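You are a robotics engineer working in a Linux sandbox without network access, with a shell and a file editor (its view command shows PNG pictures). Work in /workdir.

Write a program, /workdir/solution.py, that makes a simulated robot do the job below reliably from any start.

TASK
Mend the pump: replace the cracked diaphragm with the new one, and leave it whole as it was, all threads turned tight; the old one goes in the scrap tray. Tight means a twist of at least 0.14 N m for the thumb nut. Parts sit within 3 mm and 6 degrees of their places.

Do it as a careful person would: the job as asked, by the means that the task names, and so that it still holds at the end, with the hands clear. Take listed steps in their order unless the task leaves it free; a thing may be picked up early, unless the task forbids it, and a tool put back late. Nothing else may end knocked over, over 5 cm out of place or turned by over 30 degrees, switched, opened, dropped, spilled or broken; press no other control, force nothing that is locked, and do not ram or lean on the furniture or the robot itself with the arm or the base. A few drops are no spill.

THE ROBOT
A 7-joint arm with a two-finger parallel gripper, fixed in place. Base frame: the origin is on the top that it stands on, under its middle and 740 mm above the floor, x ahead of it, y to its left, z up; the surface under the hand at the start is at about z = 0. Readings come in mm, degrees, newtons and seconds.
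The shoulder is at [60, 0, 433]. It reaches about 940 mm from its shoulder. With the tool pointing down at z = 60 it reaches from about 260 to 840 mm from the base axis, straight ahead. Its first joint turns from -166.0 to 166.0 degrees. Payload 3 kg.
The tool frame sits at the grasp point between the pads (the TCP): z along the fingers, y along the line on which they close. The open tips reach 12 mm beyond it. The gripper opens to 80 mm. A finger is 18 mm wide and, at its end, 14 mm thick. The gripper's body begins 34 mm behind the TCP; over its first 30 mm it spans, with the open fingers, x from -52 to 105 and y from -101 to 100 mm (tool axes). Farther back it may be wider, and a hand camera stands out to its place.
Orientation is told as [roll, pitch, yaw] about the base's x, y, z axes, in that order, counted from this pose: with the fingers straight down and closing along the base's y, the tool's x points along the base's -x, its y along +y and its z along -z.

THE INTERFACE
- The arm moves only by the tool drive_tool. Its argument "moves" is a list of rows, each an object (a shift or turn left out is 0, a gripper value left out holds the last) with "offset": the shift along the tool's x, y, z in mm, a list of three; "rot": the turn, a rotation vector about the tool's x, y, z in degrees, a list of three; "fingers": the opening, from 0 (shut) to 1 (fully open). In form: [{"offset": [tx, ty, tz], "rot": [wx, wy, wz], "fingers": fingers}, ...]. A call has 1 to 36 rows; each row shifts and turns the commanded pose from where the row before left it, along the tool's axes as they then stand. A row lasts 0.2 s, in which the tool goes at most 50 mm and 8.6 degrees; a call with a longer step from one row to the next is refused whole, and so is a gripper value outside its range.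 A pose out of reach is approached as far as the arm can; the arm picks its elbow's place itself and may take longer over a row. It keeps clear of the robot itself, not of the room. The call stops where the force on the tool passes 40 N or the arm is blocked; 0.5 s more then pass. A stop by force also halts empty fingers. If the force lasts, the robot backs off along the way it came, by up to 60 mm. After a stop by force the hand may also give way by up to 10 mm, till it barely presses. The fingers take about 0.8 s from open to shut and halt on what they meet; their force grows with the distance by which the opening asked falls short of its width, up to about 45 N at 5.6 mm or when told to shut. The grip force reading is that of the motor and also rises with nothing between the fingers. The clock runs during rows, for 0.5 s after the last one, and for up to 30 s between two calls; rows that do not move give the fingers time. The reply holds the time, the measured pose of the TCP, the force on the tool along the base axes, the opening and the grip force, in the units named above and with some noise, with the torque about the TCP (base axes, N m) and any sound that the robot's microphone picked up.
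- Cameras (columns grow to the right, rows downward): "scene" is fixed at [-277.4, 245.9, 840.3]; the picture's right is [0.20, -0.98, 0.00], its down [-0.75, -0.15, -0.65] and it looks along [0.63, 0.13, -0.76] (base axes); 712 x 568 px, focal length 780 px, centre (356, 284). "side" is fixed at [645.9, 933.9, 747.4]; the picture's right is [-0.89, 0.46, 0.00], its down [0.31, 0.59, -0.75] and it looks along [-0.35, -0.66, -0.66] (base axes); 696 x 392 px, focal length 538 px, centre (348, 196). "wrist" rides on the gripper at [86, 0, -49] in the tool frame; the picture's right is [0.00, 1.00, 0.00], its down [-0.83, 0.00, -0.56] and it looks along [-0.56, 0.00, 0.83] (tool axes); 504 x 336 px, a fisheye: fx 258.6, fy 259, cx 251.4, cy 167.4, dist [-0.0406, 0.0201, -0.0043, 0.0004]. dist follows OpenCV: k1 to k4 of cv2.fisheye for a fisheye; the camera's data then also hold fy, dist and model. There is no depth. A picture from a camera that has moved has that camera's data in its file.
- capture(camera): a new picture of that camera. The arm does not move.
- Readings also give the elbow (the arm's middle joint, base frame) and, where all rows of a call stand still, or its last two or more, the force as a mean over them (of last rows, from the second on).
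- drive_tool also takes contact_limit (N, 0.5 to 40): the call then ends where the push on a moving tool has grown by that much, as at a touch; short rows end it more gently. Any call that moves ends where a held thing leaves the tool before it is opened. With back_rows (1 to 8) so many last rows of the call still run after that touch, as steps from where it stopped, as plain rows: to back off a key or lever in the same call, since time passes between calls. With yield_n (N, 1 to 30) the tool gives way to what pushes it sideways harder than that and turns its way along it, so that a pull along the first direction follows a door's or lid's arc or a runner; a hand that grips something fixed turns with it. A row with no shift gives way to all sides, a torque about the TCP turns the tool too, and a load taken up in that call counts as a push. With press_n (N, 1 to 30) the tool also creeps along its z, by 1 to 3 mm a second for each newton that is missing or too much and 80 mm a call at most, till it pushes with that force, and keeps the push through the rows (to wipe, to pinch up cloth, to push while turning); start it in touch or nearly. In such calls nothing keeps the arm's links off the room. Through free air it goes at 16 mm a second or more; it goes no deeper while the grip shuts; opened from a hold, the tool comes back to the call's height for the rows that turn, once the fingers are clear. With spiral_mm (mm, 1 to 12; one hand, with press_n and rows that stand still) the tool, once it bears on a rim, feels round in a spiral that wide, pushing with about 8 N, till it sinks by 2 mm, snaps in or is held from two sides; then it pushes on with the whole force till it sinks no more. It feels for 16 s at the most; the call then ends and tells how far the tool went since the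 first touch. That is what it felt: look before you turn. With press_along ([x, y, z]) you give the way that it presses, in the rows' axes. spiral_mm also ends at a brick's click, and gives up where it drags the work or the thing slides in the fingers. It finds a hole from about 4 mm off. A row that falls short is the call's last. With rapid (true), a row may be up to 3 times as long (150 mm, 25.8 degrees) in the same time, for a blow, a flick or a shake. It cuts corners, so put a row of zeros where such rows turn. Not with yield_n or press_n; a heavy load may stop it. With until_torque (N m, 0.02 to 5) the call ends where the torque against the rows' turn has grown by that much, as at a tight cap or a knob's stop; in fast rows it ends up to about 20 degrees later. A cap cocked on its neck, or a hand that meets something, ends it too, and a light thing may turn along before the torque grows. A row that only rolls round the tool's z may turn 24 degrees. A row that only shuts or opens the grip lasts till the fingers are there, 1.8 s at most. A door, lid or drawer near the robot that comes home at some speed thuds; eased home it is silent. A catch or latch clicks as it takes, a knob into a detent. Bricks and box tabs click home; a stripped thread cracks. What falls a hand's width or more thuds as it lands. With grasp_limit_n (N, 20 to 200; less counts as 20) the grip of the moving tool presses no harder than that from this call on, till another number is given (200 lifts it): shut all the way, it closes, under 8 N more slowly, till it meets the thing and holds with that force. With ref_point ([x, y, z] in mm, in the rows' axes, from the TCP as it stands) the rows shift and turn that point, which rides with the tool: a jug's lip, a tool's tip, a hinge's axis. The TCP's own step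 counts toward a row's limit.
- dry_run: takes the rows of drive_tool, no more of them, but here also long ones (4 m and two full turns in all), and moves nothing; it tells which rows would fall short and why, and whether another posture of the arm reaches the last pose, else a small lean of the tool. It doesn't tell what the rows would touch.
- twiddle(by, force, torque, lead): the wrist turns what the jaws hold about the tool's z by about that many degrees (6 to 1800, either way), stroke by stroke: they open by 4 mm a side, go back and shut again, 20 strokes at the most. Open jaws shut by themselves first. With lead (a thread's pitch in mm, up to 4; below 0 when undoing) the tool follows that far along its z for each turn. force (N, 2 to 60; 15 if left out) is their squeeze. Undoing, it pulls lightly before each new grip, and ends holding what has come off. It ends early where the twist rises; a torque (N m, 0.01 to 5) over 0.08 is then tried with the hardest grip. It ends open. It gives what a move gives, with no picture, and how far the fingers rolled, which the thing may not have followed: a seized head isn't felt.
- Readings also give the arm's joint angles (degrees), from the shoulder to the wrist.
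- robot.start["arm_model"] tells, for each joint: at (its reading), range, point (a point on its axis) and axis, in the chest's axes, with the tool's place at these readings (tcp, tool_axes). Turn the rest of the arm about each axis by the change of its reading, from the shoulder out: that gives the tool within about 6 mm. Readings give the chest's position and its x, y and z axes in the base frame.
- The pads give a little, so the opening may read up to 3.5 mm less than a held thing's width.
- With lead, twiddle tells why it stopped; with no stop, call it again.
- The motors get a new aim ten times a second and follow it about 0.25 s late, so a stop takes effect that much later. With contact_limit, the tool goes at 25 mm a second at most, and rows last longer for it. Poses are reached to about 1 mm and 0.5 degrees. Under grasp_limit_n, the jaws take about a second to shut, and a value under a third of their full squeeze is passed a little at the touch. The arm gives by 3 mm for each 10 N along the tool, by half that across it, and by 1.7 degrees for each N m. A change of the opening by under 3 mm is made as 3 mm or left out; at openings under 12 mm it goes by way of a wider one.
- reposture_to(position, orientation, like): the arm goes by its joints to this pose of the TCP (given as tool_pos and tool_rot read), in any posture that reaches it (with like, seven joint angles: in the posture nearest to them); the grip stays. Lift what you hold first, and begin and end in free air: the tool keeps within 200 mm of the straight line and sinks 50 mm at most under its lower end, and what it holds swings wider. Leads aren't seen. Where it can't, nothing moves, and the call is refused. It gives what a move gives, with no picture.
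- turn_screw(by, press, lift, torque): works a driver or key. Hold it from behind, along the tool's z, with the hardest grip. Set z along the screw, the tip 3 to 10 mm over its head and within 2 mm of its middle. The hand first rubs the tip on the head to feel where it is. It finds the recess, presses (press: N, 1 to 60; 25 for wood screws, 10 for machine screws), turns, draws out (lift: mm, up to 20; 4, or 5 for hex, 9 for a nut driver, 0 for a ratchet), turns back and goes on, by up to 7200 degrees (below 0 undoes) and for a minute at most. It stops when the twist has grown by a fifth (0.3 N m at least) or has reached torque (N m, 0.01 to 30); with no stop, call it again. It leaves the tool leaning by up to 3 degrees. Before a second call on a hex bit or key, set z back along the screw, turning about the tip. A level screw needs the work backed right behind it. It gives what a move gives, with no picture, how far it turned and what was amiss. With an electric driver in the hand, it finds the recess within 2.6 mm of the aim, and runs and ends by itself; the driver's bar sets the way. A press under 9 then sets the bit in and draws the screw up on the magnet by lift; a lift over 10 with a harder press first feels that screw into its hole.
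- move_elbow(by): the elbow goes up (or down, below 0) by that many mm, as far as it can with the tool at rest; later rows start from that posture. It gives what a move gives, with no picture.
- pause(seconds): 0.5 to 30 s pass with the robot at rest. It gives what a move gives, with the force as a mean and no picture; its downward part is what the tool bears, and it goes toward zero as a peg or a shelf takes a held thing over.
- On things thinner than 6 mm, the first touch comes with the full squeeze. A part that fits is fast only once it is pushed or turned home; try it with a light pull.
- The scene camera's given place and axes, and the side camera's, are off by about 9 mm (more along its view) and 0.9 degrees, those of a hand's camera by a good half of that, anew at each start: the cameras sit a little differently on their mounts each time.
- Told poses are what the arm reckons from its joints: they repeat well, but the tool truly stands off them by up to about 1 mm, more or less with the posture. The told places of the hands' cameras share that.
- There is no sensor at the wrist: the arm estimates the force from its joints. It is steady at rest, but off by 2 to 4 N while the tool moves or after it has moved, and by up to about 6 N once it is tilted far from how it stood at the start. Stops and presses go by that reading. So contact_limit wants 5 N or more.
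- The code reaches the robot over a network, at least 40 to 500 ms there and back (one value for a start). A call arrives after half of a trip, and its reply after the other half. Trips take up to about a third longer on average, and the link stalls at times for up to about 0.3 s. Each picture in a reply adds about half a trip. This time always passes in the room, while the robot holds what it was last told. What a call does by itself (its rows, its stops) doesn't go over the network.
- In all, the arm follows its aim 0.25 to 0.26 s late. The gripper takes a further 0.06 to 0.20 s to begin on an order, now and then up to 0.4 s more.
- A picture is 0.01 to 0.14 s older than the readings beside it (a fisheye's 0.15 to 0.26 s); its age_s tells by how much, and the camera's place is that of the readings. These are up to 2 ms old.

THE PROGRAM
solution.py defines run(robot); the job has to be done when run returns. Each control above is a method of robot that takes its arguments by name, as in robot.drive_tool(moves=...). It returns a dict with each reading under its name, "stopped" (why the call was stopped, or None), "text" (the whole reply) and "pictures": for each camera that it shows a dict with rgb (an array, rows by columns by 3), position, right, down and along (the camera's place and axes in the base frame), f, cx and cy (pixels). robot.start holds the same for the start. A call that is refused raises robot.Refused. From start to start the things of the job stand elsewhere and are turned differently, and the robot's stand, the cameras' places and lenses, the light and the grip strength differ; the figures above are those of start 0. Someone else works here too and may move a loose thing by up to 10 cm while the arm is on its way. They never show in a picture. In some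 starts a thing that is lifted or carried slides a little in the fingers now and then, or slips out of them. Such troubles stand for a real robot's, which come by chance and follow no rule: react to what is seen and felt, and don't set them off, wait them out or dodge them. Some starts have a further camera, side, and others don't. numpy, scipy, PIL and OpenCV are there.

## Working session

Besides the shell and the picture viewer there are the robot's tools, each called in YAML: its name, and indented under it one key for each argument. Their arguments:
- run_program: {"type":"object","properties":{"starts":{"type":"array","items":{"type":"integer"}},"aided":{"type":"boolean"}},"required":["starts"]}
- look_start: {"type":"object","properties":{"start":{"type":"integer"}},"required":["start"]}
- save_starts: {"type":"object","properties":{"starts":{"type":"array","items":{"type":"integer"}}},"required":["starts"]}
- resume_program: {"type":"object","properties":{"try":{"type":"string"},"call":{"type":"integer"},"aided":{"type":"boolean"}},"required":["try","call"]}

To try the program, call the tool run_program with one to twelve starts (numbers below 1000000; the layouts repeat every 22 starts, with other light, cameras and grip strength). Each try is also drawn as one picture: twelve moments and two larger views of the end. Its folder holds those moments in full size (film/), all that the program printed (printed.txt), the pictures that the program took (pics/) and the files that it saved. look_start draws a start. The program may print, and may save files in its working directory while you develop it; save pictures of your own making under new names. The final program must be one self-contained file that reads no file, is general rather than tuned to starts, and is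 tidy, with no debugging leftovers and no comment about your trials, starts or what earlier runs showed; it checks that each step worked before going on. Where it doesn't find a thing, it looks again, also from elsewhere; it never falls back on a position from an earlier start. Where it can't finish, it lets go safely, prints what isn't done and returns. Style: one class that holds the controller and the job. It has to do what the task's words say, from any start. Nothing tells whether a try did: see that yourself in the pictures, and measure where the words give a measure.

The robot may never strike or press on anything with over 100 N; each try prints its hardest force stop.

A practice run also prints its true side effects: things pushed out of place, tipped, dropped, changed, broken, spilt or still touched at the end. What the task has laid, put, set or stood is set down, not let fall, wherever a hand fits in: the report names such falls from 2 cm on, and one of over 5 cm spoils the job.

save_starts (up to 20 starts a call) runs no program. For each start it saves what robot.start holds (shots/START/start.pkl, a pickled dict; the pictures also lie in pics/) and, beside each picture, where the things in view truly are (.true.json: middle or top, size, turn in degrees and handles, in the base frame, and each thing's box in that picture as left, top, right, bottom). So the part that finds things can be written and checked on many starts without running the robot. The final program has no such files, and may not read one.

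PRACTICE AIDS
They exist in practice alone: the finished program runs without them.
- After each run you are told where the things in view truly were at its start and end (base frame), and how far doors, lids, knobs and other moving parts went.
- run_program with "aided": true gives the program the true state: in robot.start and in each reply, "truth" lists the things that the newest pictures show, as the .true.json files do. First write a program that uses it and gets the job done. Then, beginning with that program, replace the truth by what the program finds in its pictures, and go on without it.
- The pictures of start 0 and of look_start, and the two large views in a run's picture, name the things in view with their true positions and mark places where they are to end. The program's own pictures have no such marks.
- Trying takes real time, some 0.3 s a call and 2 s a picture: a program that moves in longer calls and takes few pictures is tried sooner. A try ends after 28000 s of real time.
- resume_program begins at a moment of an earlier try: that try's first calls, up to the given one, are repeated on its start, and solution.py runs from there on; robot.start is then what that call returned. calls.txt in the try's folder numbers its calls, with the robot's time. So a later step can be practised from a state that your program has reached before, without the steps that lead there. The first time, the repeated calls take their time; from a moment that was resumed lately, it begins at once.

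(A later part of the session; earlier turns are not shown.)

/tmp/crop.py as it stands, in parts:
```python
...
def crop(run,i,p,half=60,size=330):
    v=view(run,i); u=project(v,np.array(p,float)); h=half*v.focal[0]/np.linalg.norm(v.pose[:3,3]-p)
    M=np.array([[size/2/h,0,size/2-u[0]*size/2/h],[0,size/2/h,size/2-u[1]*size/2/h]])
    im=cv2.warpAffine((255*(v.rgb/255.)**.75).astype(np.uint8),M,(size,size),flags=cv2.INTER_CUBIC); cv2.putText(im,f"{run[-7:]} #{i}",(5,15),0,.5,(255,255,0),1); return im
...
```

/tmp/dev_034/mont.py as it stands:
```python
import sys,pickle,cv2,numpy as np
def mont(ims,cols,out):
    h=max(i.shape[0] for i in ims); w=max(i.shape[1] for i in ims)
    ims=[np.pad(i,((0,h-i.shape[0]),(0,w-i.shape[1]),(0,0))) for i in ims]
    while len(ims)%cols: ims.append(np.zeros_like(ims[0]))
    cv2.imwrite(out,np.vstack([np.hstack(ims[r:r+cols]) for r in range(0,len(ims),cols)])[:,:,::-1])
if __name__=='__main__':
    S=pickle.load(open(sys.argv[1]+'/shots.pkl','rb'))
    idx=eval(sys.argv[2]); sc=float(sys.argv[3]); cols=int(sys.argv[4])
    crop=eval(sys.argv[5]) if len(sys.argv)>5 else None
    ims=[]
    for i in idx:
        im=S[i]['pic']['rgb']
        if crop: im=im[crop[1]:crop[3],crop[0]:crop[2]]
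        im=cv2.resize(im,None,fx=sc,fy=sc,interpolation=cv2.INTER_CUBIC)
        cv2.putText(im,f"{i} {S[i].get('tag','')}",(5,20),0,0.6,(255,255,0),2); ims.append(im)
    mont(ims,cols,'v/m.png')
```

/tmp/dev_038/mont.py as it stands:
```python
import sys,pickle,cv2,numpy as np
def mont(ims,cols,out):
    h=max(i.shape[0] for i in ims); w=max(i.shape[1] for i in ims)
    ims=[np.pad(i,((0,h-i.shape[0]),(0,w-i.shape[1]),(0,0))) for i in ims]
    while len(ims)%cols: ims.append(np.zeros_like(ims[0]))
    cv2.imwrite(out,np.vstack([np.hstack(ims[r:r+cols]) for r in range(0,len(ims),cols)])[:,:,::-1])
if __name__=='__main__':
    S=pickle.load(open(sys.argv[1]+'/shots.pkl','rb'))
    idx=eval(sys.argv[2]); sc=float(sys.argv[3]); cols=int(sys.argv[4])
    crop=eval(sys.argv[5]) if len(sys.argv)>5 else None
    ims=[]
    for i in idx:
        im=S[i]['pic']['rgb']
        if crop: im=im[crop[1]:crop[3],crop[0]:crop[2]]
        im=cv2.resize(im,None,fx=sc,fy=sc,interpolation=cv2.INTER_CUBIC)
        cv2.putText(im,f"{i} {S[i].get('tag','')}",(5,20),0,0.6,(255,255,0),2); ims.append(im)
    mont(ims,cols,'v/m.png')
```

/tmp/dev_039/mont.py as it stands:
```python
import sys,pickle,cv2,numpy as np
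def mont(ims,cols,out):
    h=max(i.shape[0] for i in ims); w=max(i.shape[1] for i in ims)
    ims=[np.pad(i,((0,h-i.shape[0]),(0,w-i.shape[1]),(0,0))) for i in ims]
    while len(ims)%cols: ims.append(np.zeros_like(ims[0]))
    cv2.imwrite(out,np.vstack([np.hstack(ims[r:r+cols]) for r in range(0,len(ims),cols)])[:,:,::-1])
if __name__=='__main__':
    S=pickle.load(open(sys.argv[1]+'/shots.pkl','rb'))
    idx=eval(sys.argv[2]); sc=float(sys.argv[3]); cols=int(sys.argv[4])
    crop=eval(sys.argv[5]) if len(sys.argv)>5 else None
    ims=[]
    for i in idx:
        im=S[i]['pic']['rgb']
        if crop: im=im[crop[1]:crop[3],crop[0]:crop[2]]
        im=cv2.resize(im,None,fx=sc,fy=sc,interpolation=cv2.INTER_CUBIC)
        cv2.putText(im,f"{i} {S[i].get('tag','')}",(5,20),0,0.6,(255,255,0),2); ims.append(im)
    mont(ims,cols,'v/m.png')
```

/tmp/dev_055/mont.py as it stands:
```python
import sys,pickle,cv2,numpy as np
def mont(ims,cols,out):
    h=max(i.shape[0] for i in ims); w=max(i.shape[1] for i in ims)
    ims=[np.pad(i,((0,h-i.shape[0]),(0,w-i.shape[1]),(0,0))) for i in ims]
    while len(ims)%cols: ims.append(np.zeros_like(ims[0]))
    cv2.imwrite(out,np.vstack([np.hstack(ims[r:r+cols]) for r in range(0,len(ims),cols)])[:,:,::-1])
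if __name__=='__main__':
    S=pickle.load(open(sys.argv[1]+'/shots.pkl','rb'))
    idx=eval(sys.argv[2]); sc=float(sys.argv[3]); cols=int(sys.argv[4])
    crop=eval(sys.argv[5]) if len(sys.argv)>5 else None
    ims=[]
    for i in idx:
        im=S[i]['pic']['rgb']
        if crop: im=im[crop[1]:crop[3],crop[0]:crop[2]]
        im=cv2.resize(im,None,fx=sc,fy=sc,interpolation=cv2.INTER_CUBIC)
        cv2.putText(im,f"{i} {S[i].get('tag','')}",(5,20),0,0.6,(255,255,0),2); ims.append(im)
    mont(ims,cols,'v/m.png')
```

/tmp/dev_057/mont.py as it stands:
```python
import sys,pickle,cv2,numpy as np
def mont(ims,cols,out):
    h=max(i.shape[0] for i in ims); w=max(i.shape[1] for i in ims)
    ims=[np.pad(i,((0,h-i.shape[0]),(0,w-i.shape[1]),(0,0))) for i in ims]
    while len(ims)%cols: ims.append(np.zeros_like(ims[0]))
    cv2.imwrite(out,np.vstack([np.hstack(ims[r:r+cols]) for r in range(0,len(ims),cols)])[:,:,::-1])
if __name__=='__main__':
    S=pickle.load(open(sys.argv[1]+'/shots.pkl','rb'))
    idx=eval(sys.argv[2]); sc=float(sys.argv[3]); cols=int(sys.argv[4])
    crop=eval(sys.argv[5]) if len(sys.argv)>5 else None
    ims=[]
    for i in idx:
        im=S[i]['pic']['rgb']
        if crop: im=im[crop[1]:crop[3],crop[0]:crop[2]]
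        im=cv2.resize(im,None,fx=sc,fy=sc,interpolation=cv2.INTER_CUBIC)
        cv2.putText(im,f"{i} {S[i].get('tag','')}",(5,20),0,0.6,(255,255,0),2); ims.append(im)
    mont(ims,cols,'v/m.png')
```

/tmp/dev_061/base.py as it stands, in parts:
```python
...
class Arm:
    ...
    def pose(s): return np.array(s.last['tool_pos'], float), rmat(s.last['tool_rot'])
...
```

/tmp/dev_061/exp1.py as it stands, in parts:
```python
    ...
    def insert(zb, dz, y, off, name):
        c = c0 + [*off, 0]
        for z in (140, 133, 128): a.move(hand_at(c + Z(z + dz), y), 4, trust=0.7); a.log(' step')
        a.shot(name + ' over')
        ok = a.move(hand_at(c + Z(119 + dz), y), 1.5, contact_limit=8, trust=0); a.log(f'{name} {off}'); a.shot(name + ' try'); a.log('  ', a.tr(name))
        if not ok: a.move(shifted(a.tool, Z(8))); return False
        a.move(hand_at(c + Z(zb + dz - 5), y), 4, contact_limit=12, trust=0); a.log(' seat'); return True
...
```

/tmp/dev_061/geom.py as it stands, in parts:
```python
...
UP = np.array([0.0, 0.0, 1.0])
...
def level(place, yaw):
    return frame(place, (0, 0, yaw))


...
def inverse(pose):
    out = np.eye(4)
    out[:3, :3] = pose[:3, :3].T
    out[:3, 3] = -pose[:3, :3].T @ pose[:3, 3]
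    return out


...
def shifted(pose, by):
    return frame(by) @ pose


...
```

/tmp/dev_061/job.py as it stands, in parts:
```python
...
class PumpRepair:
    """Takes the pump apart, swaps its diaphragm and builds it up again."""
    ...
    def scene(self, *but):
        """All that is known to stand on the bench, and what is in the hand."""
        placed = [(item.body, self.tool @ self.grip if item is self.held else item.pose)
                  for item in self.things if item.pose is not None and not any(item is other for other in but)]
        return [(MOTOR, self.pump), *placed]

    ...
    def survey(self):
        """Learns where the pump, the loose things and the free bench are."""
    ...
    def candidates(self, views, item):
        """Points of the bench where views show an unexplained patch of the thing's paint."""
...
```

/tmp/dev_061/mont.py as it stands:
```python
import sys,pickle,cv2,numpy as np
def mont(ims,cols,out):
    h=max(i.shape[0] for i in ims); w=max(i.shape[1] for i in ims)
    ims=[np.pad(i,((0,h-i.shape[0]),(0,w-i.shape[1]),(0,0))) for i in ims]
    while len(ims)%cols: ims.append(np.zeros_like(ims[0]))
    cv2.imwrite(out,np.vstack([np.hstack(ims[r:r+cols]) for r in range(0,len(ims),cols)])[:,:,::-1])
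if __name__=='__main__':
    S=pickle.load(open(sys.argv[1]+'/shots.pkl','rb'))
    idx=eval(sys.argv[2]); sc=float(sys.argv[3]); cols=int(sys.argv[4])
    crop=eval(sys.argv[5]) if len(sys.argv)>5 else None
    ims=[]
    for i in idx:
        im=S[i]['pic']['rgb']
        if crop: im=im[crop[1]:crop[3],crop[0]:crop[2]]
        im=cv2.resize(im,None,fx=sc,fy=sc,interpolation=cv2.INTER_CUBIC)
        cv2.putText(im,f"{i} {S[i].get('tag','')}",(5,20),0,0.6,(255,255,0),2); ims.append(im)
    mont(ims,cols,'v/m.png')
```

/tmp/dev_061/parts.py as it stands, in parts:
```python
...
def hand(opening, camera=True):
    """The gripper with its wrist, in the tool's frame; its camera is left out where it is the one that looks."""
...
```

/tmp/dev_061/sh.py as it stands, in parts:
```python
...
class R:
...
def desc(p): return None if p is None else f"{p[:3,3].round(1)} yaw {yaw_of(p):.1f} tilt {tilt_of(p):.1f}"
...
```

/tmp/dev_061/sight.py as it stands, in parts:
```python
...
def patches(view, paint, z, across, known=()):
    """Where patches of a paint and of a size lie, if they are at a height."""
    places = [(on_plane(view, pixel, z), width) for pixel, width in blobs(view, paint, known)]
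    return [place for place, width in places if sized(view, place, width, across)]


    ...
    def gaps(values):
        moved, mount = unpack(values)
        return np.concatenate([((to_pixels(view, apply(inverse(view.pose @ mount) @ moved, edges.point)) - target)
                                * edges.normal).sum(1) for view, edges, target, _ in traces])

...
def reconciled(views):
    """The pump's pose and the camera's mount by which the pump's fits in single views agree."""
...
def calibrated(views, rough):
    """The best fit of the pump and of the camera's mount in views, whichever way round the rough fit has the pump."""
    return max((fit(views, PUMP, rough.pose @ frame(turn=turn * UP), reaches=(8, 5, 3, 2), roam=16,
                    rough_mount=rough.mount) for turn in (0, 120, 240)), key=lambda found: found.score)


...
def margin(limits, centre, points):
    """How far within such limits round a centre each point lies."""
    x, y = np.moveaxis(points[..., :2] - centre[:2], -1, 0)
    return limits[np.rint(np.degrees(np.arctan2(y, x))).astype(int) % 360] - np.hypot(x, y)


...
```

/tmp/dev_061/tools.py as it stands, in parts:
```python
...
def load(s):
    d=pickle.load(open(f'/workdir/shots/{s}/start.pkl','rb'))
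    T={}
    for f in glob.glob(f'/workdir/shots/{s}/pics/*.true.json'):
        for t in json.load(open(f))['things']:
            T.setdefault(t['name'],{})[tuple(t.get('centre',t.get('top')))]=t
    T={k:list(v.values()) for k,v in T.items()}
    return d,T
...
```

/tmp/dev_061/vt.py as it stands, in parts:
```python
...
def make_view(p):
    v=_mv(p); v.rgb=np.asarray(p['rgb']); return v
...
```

```bash
cd /workdir; sed -n 30,400p dev/sight.py
```

```text
        hit = np.array(PAINTS)[scene.paint[piece]]
        printed = (hit == 'paper') & (view.pose[2, 3] + far * rays[:, 2] > 35)
        explained[mask] = (piece >= 0) & ((hit == paint) | (hit == 'hand') | printed)
        mask &= ~ndimage.binary_dilation(explained, iterations=3)
    mask = cv2.morphologyEx(mask.astype(np.uint8), cv2.MORPH_CLOSE, np.ones((3, 3), np.uint8))
    _, _, stats, middles = cv2.connectedComponentsWithStats(mask)
    areas = stats[1:, cv2.CC_STAT_AREA]
    return [(middle, 2 * math.sqrt(area / math.pi)) for middle, area in zip(middles[1:], areas) if area >= 12]


def sized(view, place, pixels, across):
    """Tells whether a width in pixels is, at a place, within a range of mm."""
    return across[0] < pixels * np.linalg.norm(place - view.pose[:3, 3]) / view.focal[0] < across[1]


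def patches(view, paint, z, across, known=()):
    """Where patches of a paint and of a size lie, if they are at a height."""
    places = [(on_plane(view, pixel, z), width) for pixel, width in blobs(view, paint, known)]
    return [place for place, width in places if sized(view, place, width, across)]


def crossings(views, paint, across, known):
    """The points where two views' lines of sight to patches of a paint and of a size meet."""
    eyes, found = [view.pose[:3, 3] for view in views], []
    for pair in itertools.product(*(blobs(view, paint, known) for view in views)):
        a, b = (sight_lines(view, pixel) for view, (pixel, _) in zip(views, pair))
        far = np.linalg.lstsq(np.stack([a, -b], 1), eyes[1] - eyes[0], rcond=None)[0]
        p, q = eyes[0] + far[0] * a, eyes[1] + far[1] * b
        if (math.dist(p, q) < across[1] / 4 and -10 < p[2] < 175
                and all(sized(view, p, width, (0.7 * across[0], across[1])) for view, (_, width) in zip(views, pair))):
            found.append((p + q) / 2)
    return found


def best_shift(view, edges, reach):
    """The shift in pixels that lays the edges best on the picture, and how well."""
    if len(edges.pixel) < 12:
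        return np.zeros(2), 0.0
    if not hasattr(view, 'slope'):
        view.slope = np.stack(np.gradient(cv2.GaussianBlur(view.colour, (0, 0), 1.6), axis=(1, 0)), 2)
    few = slice(None, None, len(edges.pixel) // 160 + 1)
    steps = np.arange(-reach, reach + 1, 2)
    shifts = np.stack(np.meshgrid(steps, steps), -1).reshape(-1, 2)
    at = np.clip(np.rint(edges.pixel[few]).astype(int)[:, None] + shifts, 0, np.array(view.colour.shape[1::-1]) - 1)
    wanted = edges.change[few] / (edges.change[few] ** 2).sum(1, keepdims=True)
    match = np.einsum('nsjk,nj,nk->ns', view.slope[at[..., 1], at[..., 0]], edges.normal[few], wanted, optimize=True)
    score = np.clip(match / 0.12, -0.5, 1).mean(0)
    return shifts[score.argmax()], score.max()


def halfway(view, pixels, normals):
    """Moves pixels on blurred edges along their normals to where the light is halfway between that of both sides."""
    steps = np.arange(-2, 2.1, 0.5)
    light = sample(view.light, pixels[:, None] + steps[:, None] * normals[:, None])
    gain = light - light[:, :1]
    share = np.einsum('nsk,nk->ns', gain, gain[:, -1]) / np.maximum((gain[:, -1:] ** 2).sum(2), 1e-6)
    off = 2.25 - 0.5 * np.clip(share, -0.2, 1.2).sum(1)
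    return pixels + np.clip(off, -1.5, 1.5)[:, None] * normals


def trace(view, edges, reach, shift=(0, 0)):
    """For each edge: the pixel along its normal where the picture shows its change of colour, and how clearly."""
    steps = np.arange(-reach - 3, reach + 3.1, 0.5)
    colours = sample(view.colour, (edges.pixel + shift)[:, None] + steps[:, None] * edges.normal[:, None])
    signal = np.einsum('nsk,nk->ns', colours, edges.change / (edges.change ** 2).sum(1, keepdims=True))
    rise = 6.0 * ndimage.gaussian_filter1d(signal, 1.6, axis=1, order=1, mode='nearest')
    peak = 6 + (np.sqrt(np.maximum(rise, 0)) * (1 - 0.3 * (steps / reach) ** 2))[:, 6:-6].argmax(1)
    before, at, after = (rise[np.arange(len(peak)), peak + k] for k in (-1, 0, 1))
    fine = np.clip(0.5 * (before - after) / np.minimum(before - 2 * at + after, -1e-6), -1, 1)
    pixels = edges.pixel + shift + (steps[peak] + 0.5 * fine)[:, None] * edges.normal
    return halfway(view, pixels, edges.normal), np.clip(2.5 * at - 0.25, 0, 1)


def fit(views, body, pose, around=(), freedom=ON_A_TOP, reaches=(5, 3, 2), roam=0, rough_mount=None):
    """Fits a body's pose, and the camera's mount if a rough one is given, to the edges in views.

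    The freedoms are the likely shifts and turns in mm and degrees. The score is the share of edges that are borne out;
    the weight also counts how many they are.
    """
    sigma = np.array([*freedom, *(() if rough_mount is None else MOUNT_PLAY)], float)
    free, first_mount = np.flatnonzero(sigma), np.eye(4) if rough_mount is None else rough_mount

    def unpack(values):
        x = np.zeros(12)
        x[free] = values
        moved = frame(turn=x[3:6]) @ pose
        moved[:3, 3] = pose[:3, 3] + x[:3]
        return moved, first_mount @ frame(x[6:9], x[9:])

    def gaps(values):
        moved, mount = unpack(values)
        return np.concatenate([((to_pixels(view, apply(inverse(view.pose @ mount) @ moved, edges.point)) - target)
                                * edges.normal).sum(1) for view, edges, target, _ in traces])

    values, score = np.zeros(len(free)), 0.0
    for reach in reaches:
        moved, mount = unpack(values)
        traces = []
        for view in views:
            edges = visible_edges(Record(**{**vars(view), 'pose': view.pose @ mount}), body, moved, around)
            shift = best_shift(view, edges, roam)[0] if roam else (0, 0)
            traces.append((view, edges, *trace(view, edges, reach, shift)))
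        clear, roam = np.concatenate([t[3] for t in traces]), 0
        if len(clear) < 15:
            return Record(pose=moved, mount=mount, score=0.0, weight=0.0)
        values = least_squares(lambda v: np.concatenate([clear * gaps(v), v / sigma[free]]), values, loss='cauchy',
                               f_scale=0.25 * reach, x_scale=sigma[free], max_nfev=12).x
        score = float(np.mean(clear * (np.abs(gaps(values)) < 1.5)))
    moved, mount = unpack(values)
    return Record(pose=moved, mount=mount, score=score, weight=max(0.0, score - 0.4) * len(clear))


def best_of(fits):
    return max(fits, key=lambda found: found.weight, default=Record(pose=None, score=0.0, weight=0.0))


def search(views, body, guesses, around=(), roam=14, freedom=ON_A_TOP):
    """The best fit of a body in one or two views, starting from rough guesses of its pose."""
    ranked = []
    for pose in guesses:
        merit, moves, place = 0.0, [], pose[:3, 3]
        for view in views:
            edges = visible_edges(view, body, pose, around)
            shift, score = best_shift(view, edges, roam)
            merit += score * len(edges.pixel) ** 0.4
            if score > 0:
                moves.append(on_plane(view, project(view, place) + shift, place[2]) - place)
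        if merit > 0.5:
            ranked.append((merit, shifted(pose, np.mean(moves, 0))))
    ranked.sort(key=lambda entry: -entry[0])
    return best_of(fit(views, body, pose, around, freedom, roam=6 * (len(views) - 1))
                   for _, pose in ranked[:4 * len(views)])


def pump_in(view):
    """The best fit of the whole pump in a view, found by its triangle of brass nuts."""
    guesses, side = [], STUD_CIRCLE * math.sqrt(3)
    for a, b in itertools.permutations(patches(view, 'brass', 139, (14, 48)), 2):
        if abs(np.linalg.norm(b - a) - side) < 12:
            middle = (a + b) / 2 + polar(STUD_CIRCLE / 2, bearing(b - a) + 90, -139)
            guesses += [level(middle, bearing(b - a) + turn) for turn in (0, 120, 240)]
    return search([view], PUMP, guesses, roam=8)


def reconciled(views):
    """The pump's pose and the camera's mount by which the pump's fits in single views agree."""
    fits = [pump_in(view) for view in views]
    best = best_of(fits)
    if best.score < 0.8 * LIKELY:
        return best
    terms, places = [np.hstack([np.zeros((3, 2)), np.diag(1 / np.array(MOUNT_PLAY[:3]))])], [np.zeros(3)]
    for view, found in zip(views, fits):
        if found.score > max(0.4, best.score - 0.25):
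            terms.append(np.hstack([np.eye(2), -view.pose[:2, :3]]))
            places.append(found.pose[:2, 3])
    x, y, *shift = np.linalg.lstsq(np.concatenate(terms), np.concatenate(places), rcond=None)[0]
    return fit(views, PUMP, level((x, y, 0), yaw_of(best.pose)), roam=6, rough_mount=frame(shift))


def calibrated(views, rough):
    """The best fit of the pump and of the camera's mount in views, whichever way round the rough fit has the pump."""
    return max((fit(views, PUMP, rough.pose @ frame(turn=turn * UP), reaches=(8, 5, 3, 2), roam=16,
                    rough_mount=rough.mount) for turn in (0, 120, 240)), key=lambda found: found.score)


def bench_colours(view, points, around):
    """The colours at points of the bench, and which of the points the view shows."""
    eye = view.pose[:3, 3]
    flat = points.reshape(-1, 3)
    pixels = project(view, flat)
    shown = np.all((pixels > 2) & (pixels < 2 * view.centre - 2), axis=1)
    shown &= np.linalg.norm((pixels - view.centre) / view.focal, axis=1) < 1.0
    shown[shown] = cast(joined([*around, *view.hand]), eye, unit(flat[shown] - eye))[1] < 0
    return sample(view.colour, pixels).reshape(points.shape), shown.reshape(points.shape[:-1])


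def free_bench(views, centre, around):
    """For each degree round a centre: how far plain bench goes, and how far off something tall and unknown stands."""
    cell, extent = 4.0, 440.0
    steps = np.arange(-extent, extent + 1, cell)
    points = centre + np.stack([*np.meshgrid(steps, steps), np.zeros((len(steps),) * 2)], -1)
    seen, plain, coloured = (np.zeros(points.shape[:2], bool) for _ in range(3))
    for view in views:
        colour, shown = bench_colours(view, points, around)
        shown = ndimage.binary_erosion(shown, iterations=3)
        rough = np.linalg.norm(np.gradient(cv2.GaussianBlur(colour, (0, 0), 0.8), axis=(0, 1)), axis=(0, 3)) > 0.017
        hue = np.abs(colour[..., 1:]).max(2)
        seen |= shown
        plain |= shown & ~rough & (colour[..., 0] > -0.26) & (hue < 0.12)
        coloured |= shown & (hue > 0.14)
    for body, pose in around:
        shadow = 50 if body is TRAY else 28
        near = np.linalg.norm(points - pose[:3, 3] * [1, 1, 0], axis=2) < 150
        seen[near] &= distances(joined([(body, pose)]), points[near] + UP) > shadow
    radii = np.arange(92.0, extent, cell / 2)
    rays = np.array([polar(1, a)[:2] for a in range(360)])[:, None] * radii[:, None]
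    column, row = np.rint((rays + extent) / cell).astype(int).transpose(2, 0, 1)
    barred = (seen & ~plain)[row, column]
    first, each = np.where(barred.any(1), barred.argmax(1), len(radii) - 1), np.arange(360)
    low = ndimage.binary_dilation(coloured, iterations=5)[row, column][each, first] | ~barred.any(1)
    low |= np.linalg.norm(centre[:2] + rays[each, first], axis=1) < STAND_REACH
    limits = radii[first], np.where(low, NO_LIMIT, radii[first])
    return [ndimage.median_filter(limit, 9, mode='wrap') for limit in limits]


def margin(limits, centre, points):
    """How far within such limits round a centre each point lies."""
    x, y = np.moveaxis(points[..., :2] - centre[:2], -1, 0)
    return limits[np.rint(np.degrees(np.arctan2(y, x))).astype(int) % 360] - np.hypot(x, y)


def outline(limits, centre):
    """The points of the bench at such limits round a centre."""
    return centre + np.array([polar(limit, angle) for angle, limit in enumerate(limits)])


def leaflet_in(views, pump, ground, around):
    """The best fit of the leaflet in views, starting from the line at which the free bench ends behind the pump."""
    x, y, _ = apply(inverse(pump), outline(ground, pump[:3, 3])).T
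    behind = np.abs(x) < 0.6 * y
    slope, gap = siegelslopes(y[behind], x[behind])
    guesses = [pump @ level((middle, gap + slope * middle + back, 0), bearing((1, slope)) + turn)
               for middle, back, turn in itertools.product(range(-200, 201, 20), (2, 18), (-4, 0, 4))]

    def merit(pose):
        outlines = [(view, visible_edges(view, LEAFLET, pose, around)) for view in views]
        return sum(best_shift(view, edges, 6)[1] * len(edges.pixel) ** 0.4 for view, edges in outlines)

    return best_of(fit(views, LEAFLET, pose, around, reaches=(10, 6, 3, 2)) for pose in sorted(guesses, key=merit)[-4:])


def resting_poses(item, place):
    """The ways in which a thing may lie on the bench with its middle over a place."""
    return [rested(item.body, level(place, yaw) @ frame(turn=(tip, 0, 0)) @ frame(-item.height / 2 * UP), 0)
            for tip in item.lies for yaw in (range(0, 360, 20) if tip % 180 else np.arange(0, item.repeat, 10))]


def any_poses(item, middle):
    """The ways in which a part may have lodged with its middle at a point."""
    turns = [(tip, 0, 0) for tip in item.lies if tip % 180 == 0]
    turns += [polar(tip, way) for tip in item.lodges for way in range(0, 360, 45)]
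    return [frame(middle, turn) @ level(-item.height / 2 * UP, spin)
            for turn in turns for spin in np.arange(0, item.repeat, 24)]


def lodged(views, item, around):
    """Fits, in two views, of a part that lies on or against other things."""
    others = joined(around)
    for middle in crossings(views, item.paint, item.across, around)[:4]:
        if distances(others, middle[None])[0] < item.elbow_room:
            found = search(views, item.body, any_poses(item, middle), around, roam=10, freedom=ADRIFT)
            if found.score > 0 and distances(others, apply(found.pose, skeleton(item.body))).min() < 4:
                found.weight *= 0.8
                yield found


def squared(item, pose):
    """A found pose, freed of a slight tilt and counted in the way round that is nearest to the thing's last."""
    if tilt_of(pose) < 4:
        pose = level(pose[:3, 3], yaw_of(pose))
    if item.pose is None:
        return pose
    return pose @ frame(turn=item.repeat * round(wrap(yaw_of(item.pose) - yaw_of(pose)) / item.repeat) * UP)


def face_up(item):
    """The thing's pose, or if it lies upside down the frame that has its z out of the other face."""
    return item.pose if tilt_of(item.pose) < 90 else item.pose @ frame(item.height * UP, (0, 180, 0))


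def correction(item, pose, seen):
    """The shift and the turn about the vertical that bring a thing's pose to where it is seen."""
    if item.body is not NUT:
        spin = wrap(yaw_of(seen) - yaw_of(pose))
    else:
        spin = wrap(bearing(seen[:3, 2]) - bearing(pose[:3, 2])) if 30 < tilt_of(pose) < 150 else 0.0
    before, after = (apply(p, (NUT_HEAD if item.body is NUT else item.height / 2) * UP) for p in (pose, seen))
    if abs(after[2] - before[2]) < 1.5:
        after[2] = before[2]
    return level(after, spin) @ frame(-before)
```

```bash
cd /workdir; tail -70 runs/061_start254/calls.txt | cut -c1-150; ls runs/061_start254/pics | tail -30; cat runs/061_start254/pics/$(ls runs/061_start254/pics | tail -2 | head -1) | head -c 800
```

```text
345 693.6 s drive_tool
346 699.7 s drive_tool
347 701.0 s drive_tool
348 703.4 s drive_tool
349 703.8 s capture
350 704.5 s dry_run
351 706.0 s drive_tool
352 711.8 s drive_tool
353 712.2 s capture
354 713.9 s drive_tool
355 716.0 s drive_tool
356 717.6 s drive_tool
357 719.1 s drive_tool
358 720.2 s dry_run
359 722.0 s drive_tool
360 723.4 s drive_tool
361 725.2 s drive_tool
362 725.6 s capture
363 727.7 s drive_tool
364 728.1 s capture
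365 730.9 s drive_tool
366 735.1 s reposture_to
367 737.5 s drive_tool
368 737.9 s capture
369 740.0 s drive_tool
370 740.3 s capture
371 744.5 s drive_tool
372 744.9 s capture
373 747.1 s drive_tool
374 747.5 s capture
375 749.8 s drive_tool
376 750.1 s capture
377 755.6 s drive_tool
378 756.0 s capture
379 758.1 s drive_tool
380 758.5 s capture
381 764.1 s drive_tool
382 764.5 s capture
383 766.8 s drive_tool
384 767.1 s capture
385 769.4 s drive_tool
386 769.7 s capture
387 775.6 s drive_tool
388 776.0 s capture
389 778.1 s drive_tool
390 778.5 s capture
391 782.9 s drive_tool
392 783.3 s capture
393 785.4 s drive_tool
394 785.7 s capture
395 790.0 s drive_tool
396 790.3 s capture
397 792.4 s drive_tool
398 792.8 s capture
399 798.0 s drive_tool
400 798.4 s capture
401 800.6 s drive_tool
402 801.0 s capture
403 803.3 s drive_tool
404 803.7 s capture
405 809.4 s drive_tool
406 809.7 s capture
407 811.8 s drive_tool
408 812.2 s capture
409 816.1 s drive_tool
410 816.5 s capture
411 818.6 s drive_tool
412 819.0 s capture
413 821.5 s drive_tool
414 823.2 s drive_tool
434_wrist.json
434_wrist.png
436_wrist.json
436_wrist.png
438_wrist.json
438_wrist.png
440_wrist.json
440_wrist.png
442_wrist.json
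442_wrist.png
444_wrist.json
444_wrist.png
447_wrist.json
447_wrist.png
449_wrist.json
449_wrist.png
451_wrist.json
451_wrist.png
453_wrist.json
453_wrist.png
455_wrist.json
455_wrist.png
457_wrist.json
457_wrist.png
459_wrist.json
459_wrist.png
461_wrist.json
461_wrist.png
463_wrist.json
463_wrist.png
{"position": [330.9, 122.2, 239.1], "right": [-0.8618, -0.5073, 0.0041], "down": [-0.4172, 0.7131, 0.5634], "along": [-0.2887, 0.4838, -0.8262], "f": 258.6, "cx": 251.4, "cy": 167.4, "fy": 259.0, "dist": [-0.0406, 0.0201, -0.0043, 0.0004], "model": "fisheye", "age_s": 0.156}
```

```bash
cd /workdir; cat > /tmp/pm.py <<'E'
import sys,glob,cv2,json,numpy as np
sys.path.insert(0,'/workdir/dev')
from mont import mont
run=sys.argv[1]; fs=sorted(glob.glob(f'/workdir/runs/{run}/pics/*_wrist.png'))
sel=eval('fs'+sys.argv[2]) if not sys.argv[2].startswith('n') else [f for f in fs if int(f.split('/')[-1][:3]) in eval(sys.argv[2][1:])]
sc=float(sys.argv[3]); crop=eval(sys.argv[5]) if len(sys.argv)>5 else None; ims=[]
for f in sel:
    im=cv2.imread(f)[...,::-1]; j=json.load(open(f[:-3]+'json'))
    if crop: im=im[crop[1]:crop[3],crop[0]:crop[2]]
    im=cv2.resize(im,None,fx=sc,fy=sc,interpolation=cv2.INTER_CUBIC if sc>1 else cv2.INTER_AREA).copy()
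    cv2.putText(im,f.split('/')[-1][:3]+' '+str(np.round(j['position']).astype(int).tolist()),(3,14),0,0.45,(255,255,0),1); ims.append(im)
mont(ims,int(sys.argv[4]),'/workdir/v/m.png')
E
python3 /tmp/pm.py 061_start254 '[-26:]' 0.62 5
```

```text
(no output)
```

View /workdir/v/m.png

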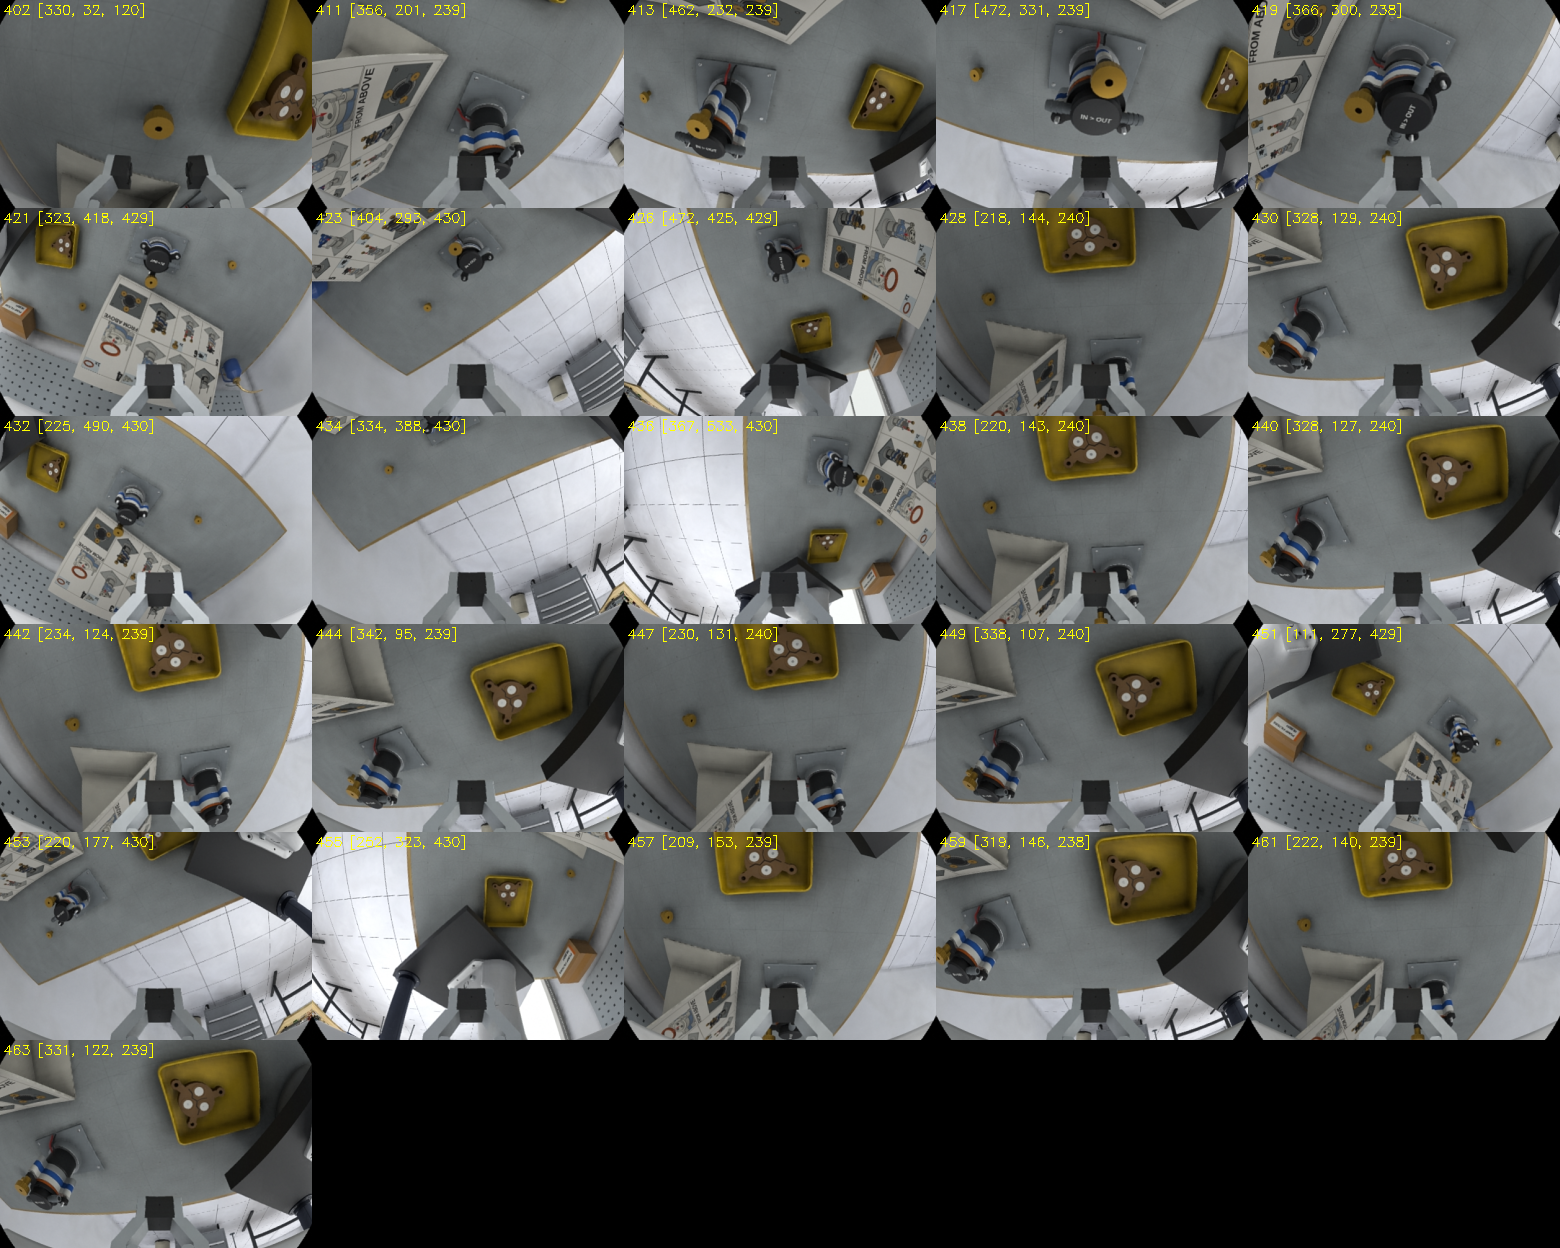

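```bash
cd /workdir; cat > dev/rp.py <<'E'
"""offline replay of a clean run's pictures"""
import sys,glob,json,cv2,numpy as np
sys.path.insert(0,'/workdir'); sys.path.insert(0,'/workdir/dev')
from sh import *
def files(run): return {int(f.split('/')[-1][:3]):f for f in sorted(glob.glob(f'/workdir/runs/{run}/pics/*_wrist.png'))}
CAM=None
def pic(run,n,mount=np.eye(4),w=80):
    global CAM
    f=files(run)[n]; p=json.load(open(f[:-3]+'json')); p['rgb']=cv2.imread(f)[...,::-1].copy(); v=make_view(p); v.rgb=p['rgb']
    C=np.eye(4); C[:3,:3]=np.array([[0,1,0],[-.829,0,-.559],[-.559,0,.829]]).T; C[:3,3]=[86,0,-49]
    v.tool=v.pose@inverse(C); v.pose=v.pose@mount; v.hand=[(hand(w,False),v.tool)]; return v
def surveyed(run):
    ns=[n for n in files(run) if n>0]
    k=next(i for i in range(len(ns)) if all(abs(pic(run,n).pose[2,3]-429)<6 for n in ns[i:i+3]) and pic(run,ns[i+3]).pose[2,3]<300)
    r=R(); r.start=load(0)[0]; j=S.PumpRepair(r)
    high=[pic(run,n) for n in ns[k:k+3]]; near=[pic(run,n) for n in ns[k+3:k+6]]
    f=calibrated(high+near,reconciled(high)); j.pump,j.mount=f.pose,f.mount
    for v in high: v.pose=v.pose@j.mount
    j.unhook=lambda:None; j.find_pump=lambda:high; j.survey(); return j
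E
cat > /tmp/a.py <<'E'
import sys; sys.path.insert(0,'/workdir/dev')
from rp import *
run='061_start254'; j=surveyed(run); print(desc(j.pump),desc(j.leaflet.pose),desc(j.tray.pose))
c=j.pump[:3,3]; p=np.array([446,72,0.])
print('margins',margin(j.ground,c,p),margin(j.walls,c,p),j.gaps(j.leaflet,p[None]))
print(j.ground[::10]); print(j.walls[::10])
j.new.pose=shifted(j.pump,80*UP); j.old.pose=level((237,146,4),146); j.nuts[2].pose=level((520,556,0),0); j.nuts[1].pose=None
for n in (421,426,428,432,451,455):
    v=pic(run,n,j.mount,0)
    print(n,[q.round().tolist() for q in patches(v,'brass',13,(14,48),j.scene(j.nuts[1]))], [q.round().tolist() for q in j.candidates([v],j.nuts[1])])
E
python3 /tmp/a.py
```

```text
[400.3 378.3   0. ] yaw -135.2 tilt 0.0 [596.4 374.2   0. ] yaw -151.4 tilt 0.0 [221.  130.5   0. ] yaw 46.4 tilt 0.0
margins -205.71371675836775 690.2862832416322 [68.67]
[166. 268. 438. 438. 438. 438. 438. 438. 372. 302. 262. 238. 222. 216. 216. 222. 238. 264. 308. 376. 438. 388. 426. 430. 438. 438. 438. 438. 104.  94.  92.
  94.  98.  96. 106. 130.]
[1000. 1000. 1000. 1000. 1000. 1000. 1000. 1000. 1000. 1000. 1000. 1000. 1000. 1000. 1000. 1000. 1000. 1000. 1000. 1000. 1000. 1000. 1000. 1000. 1000. 1000.
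 1000. 1000. 1000. 1000. 1000. 1000. 1000. 1000. 1000. 1000.]
421 [[241.0, 164.0, 13.0], [441.0, 79.0, 13.0]] [[241.0, 164.0, 0.0]]
426 [[239.0, 153.0, 13.0]] [[239.0, 153.0, 0.0]]
428 [[245.0, 159.0, 13.0], [442.0, 77.0, 13.0]] [[245.0, 159.0, 0.0]]
432 [[242.0, 162.0, 13.0], [440.0, 78.0, 13.0]] [[242.0, 162.0, 0.0]]
451 [[241.0, 157.0, 13.0], [441.0, 77.0, 13.0]] [[241.0, 157.0, 0.0]]
455 [[442.0, 78.0, 13.0], [241.0, 162.0, 13.0]] [[241.0, 162.0, 0.0]]
```

```bash
cd /workdir; tail -50 runs/061_start262/calls.txt | awk '{printf "%s %s %s; ", $1,$2,$4}'; echo; python3 /tmp/pm.py 061_start262 '[-8:]' 0.9 4
```

```text
249 456.2 dry_run; 250 456.6 dry_run; 251 456.9 dry_run; 252 459.8 drive_tool; 253 463.7 reposture_to; 254 464.0 dry_run; 255 464.3 dry_run; 256 464.6 dry_run; 257 465.0 dry_run; 258 465.3 dry_run; 259 465.7 dry_run; 260 466.0 dry_run; 261 466.3 dry_run; 262 466.6 dry_run; 263 467.0 dry_run; 264 467.4 dry_run; 265 467.7 dry_run; 266 468.0 dry_run; 267 469.1 dry_run; 268 469.4 dry_run; 269 469.8 dry_run; 270 470.1 dry_run; 271 470.4 dry_run; 272 470.8 dry_run; 273 471.2 dry_run; 274 471.5 dry_run; 275 471.9 dry_run; 276 472.2 dry_run; 277 472.5 dry_run; 278 472.9 dry_run; 279 473.2 dry_run; 280 473.6 dry_run; 281 473.9 dry_run; 282 474.2 dry_run; 283 474.6 dry_run; 284 475.0 dry_run; 285 475.3 dry_run; 286 475.7 dry_run; 287 476.1 dry_run; 288 476.5 dry_run; 289 476.8 dry_run; 290 477.2 dry_run; 291 477.5 dry_run; 292 477.9 dry_run; 293 478.4 dry_run; 294 478.8 dry_run; 295 479.2 dry_run; 296 479.6 dry_run; 297 480.9 drive_tool; 298 482.0 drive_tool; 
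```

View /workdir/v/m.png

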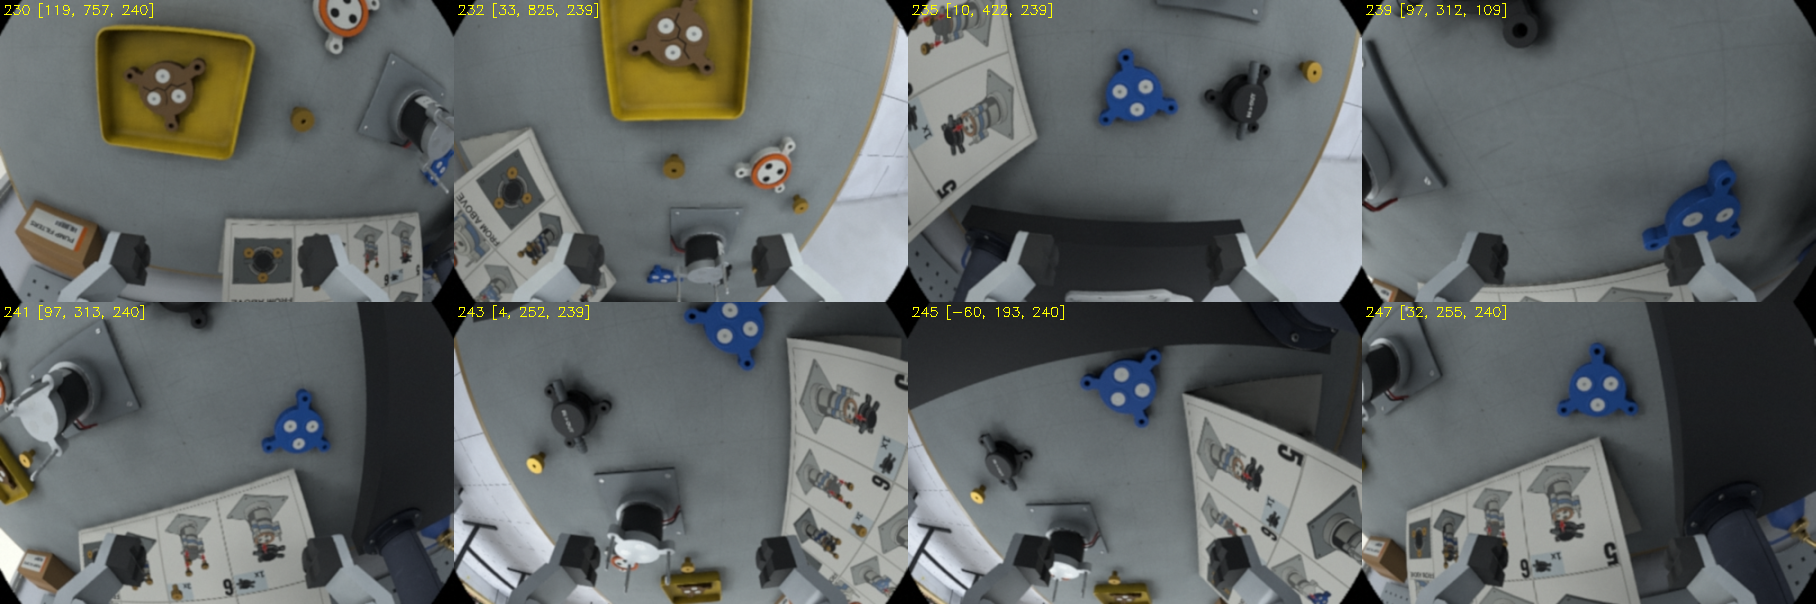

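```bash
cd /workdir; sed -n 235,330p runs/061_start263/calls.txt | awk '{printf "%s %s %s; ", $1,$2,substr($4,1,3)}'; echo; ls runs/061_start263/pics | grep png | tr '\n' ' ' | sed 's/_wrist.png//g'; python3 /tmp/pm.py 061_start263 '[-62:-42]' 0.75 5
```

```text
235 415.9 cap; 236 417.2 dri; 237 419.2 dri; 238 420.6 dri; 239 421.8 dri; 240 423.3 dri; 241 424.5 dri; 242 424.6 cap; 243 425.2 dry; 244 426.6 dri; 245 428.6 dri; 246 428.6 cap; 247 430.0 dri; 248 431.7 dri; 249 433.4 dri; 250 435.4 dri; 251 435.4 cap; 252 435.6 cap; 253 435.9 dry; 254 437.7 dri; 255 437.8 cap; 256 437.9 dry; 257 439.7 dri; 258 439.9 cap; 259 441.2 dri; 260 443.1 dri; 261 444.1 dri; 262 445.2 dri; 263 446.8 dri; 264 448.0 dri; 265 448.0 cap; 266 448.6 dry; 267 450.1 dri; 268 452.1 dri; 269 452.1 cap; 270 453.5 dri; 271 455.2 dri; 272 456.7 dri; 273 458.9 dri; 274 459.0 cap; 275 459.1 cap; 276 459.4 dry; 277 461.2 dri; 278 461.3 cap; 279 461.4 dry; 280 463.2 dri; 281 463.3 cap; 282 464.6 dri; 283 466.5 dri; 284 467.5 dri; 285 468.7 dri; 286 470.3 dri; 287 471.4 dri; 288 471.5 cap; 289 472.2 dry; 290 473.6 dri; 291 475.6 dri; 292 475.7 cap; 293 477.0 dri; 294 478.8 dri; 295 480.4 dri; 296 482.4 dri; 297 482.4 cap; 298 482.6 cap; 299 482.9 dry; 300 484.7 dri; 301 484.8 cap; 302 484.9 dry; 303 486.7 dri; 304 486.8 cap; 305 488.1 dri; 306 490.0 dri; 307 491.0 dri; 308 492.2 dri; 309 493.7 dri; 310 494.9 dri; 311 495.0 cap; 312 495.7 dry; 313 497.2 dri; 314 499.1 dri; 315 499.2 cap; 316 500.6 dri; 317 502.3 dri; 318 503.9 dri; 319 505.9 dri; 320 505.9 cap; 321 506.1 cap; 322 506.4 dry; 323 508.2 dri; 324 508.3 cap; 325 508.4 dry; 326 510.2 dri; 327 510.3 cap; 328 511.6 dri; 329 513.5 dri; 330 514.5 dri; 
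000_scene.png 000_side.png 000 002 005 007 010 012 015 046 051 055 063 089 093 098 105 108 131 135 140 147 149 154 159 162 165 173 175 179 184 188 191 198 200 204 211 212 216 224 226 228 233 238 241 250 252 254 256 261 266 267 270 273 281 285 290 291 294 297 305 309 314 315 318 321 329 333 338 339 342 345 352 357 362 363 366 369 376 380 386 387 392 394 399 404 405 408 411 418 423 428 429 432 435 442 446 452 453 456 459 466 470 475 476 479 482 490 494 499 500 503 506 513 517 523 524 527 530 537 541 546 547 550 553 561 565 570 571 574 577 584 588 593 594 598 601 608 612 
```

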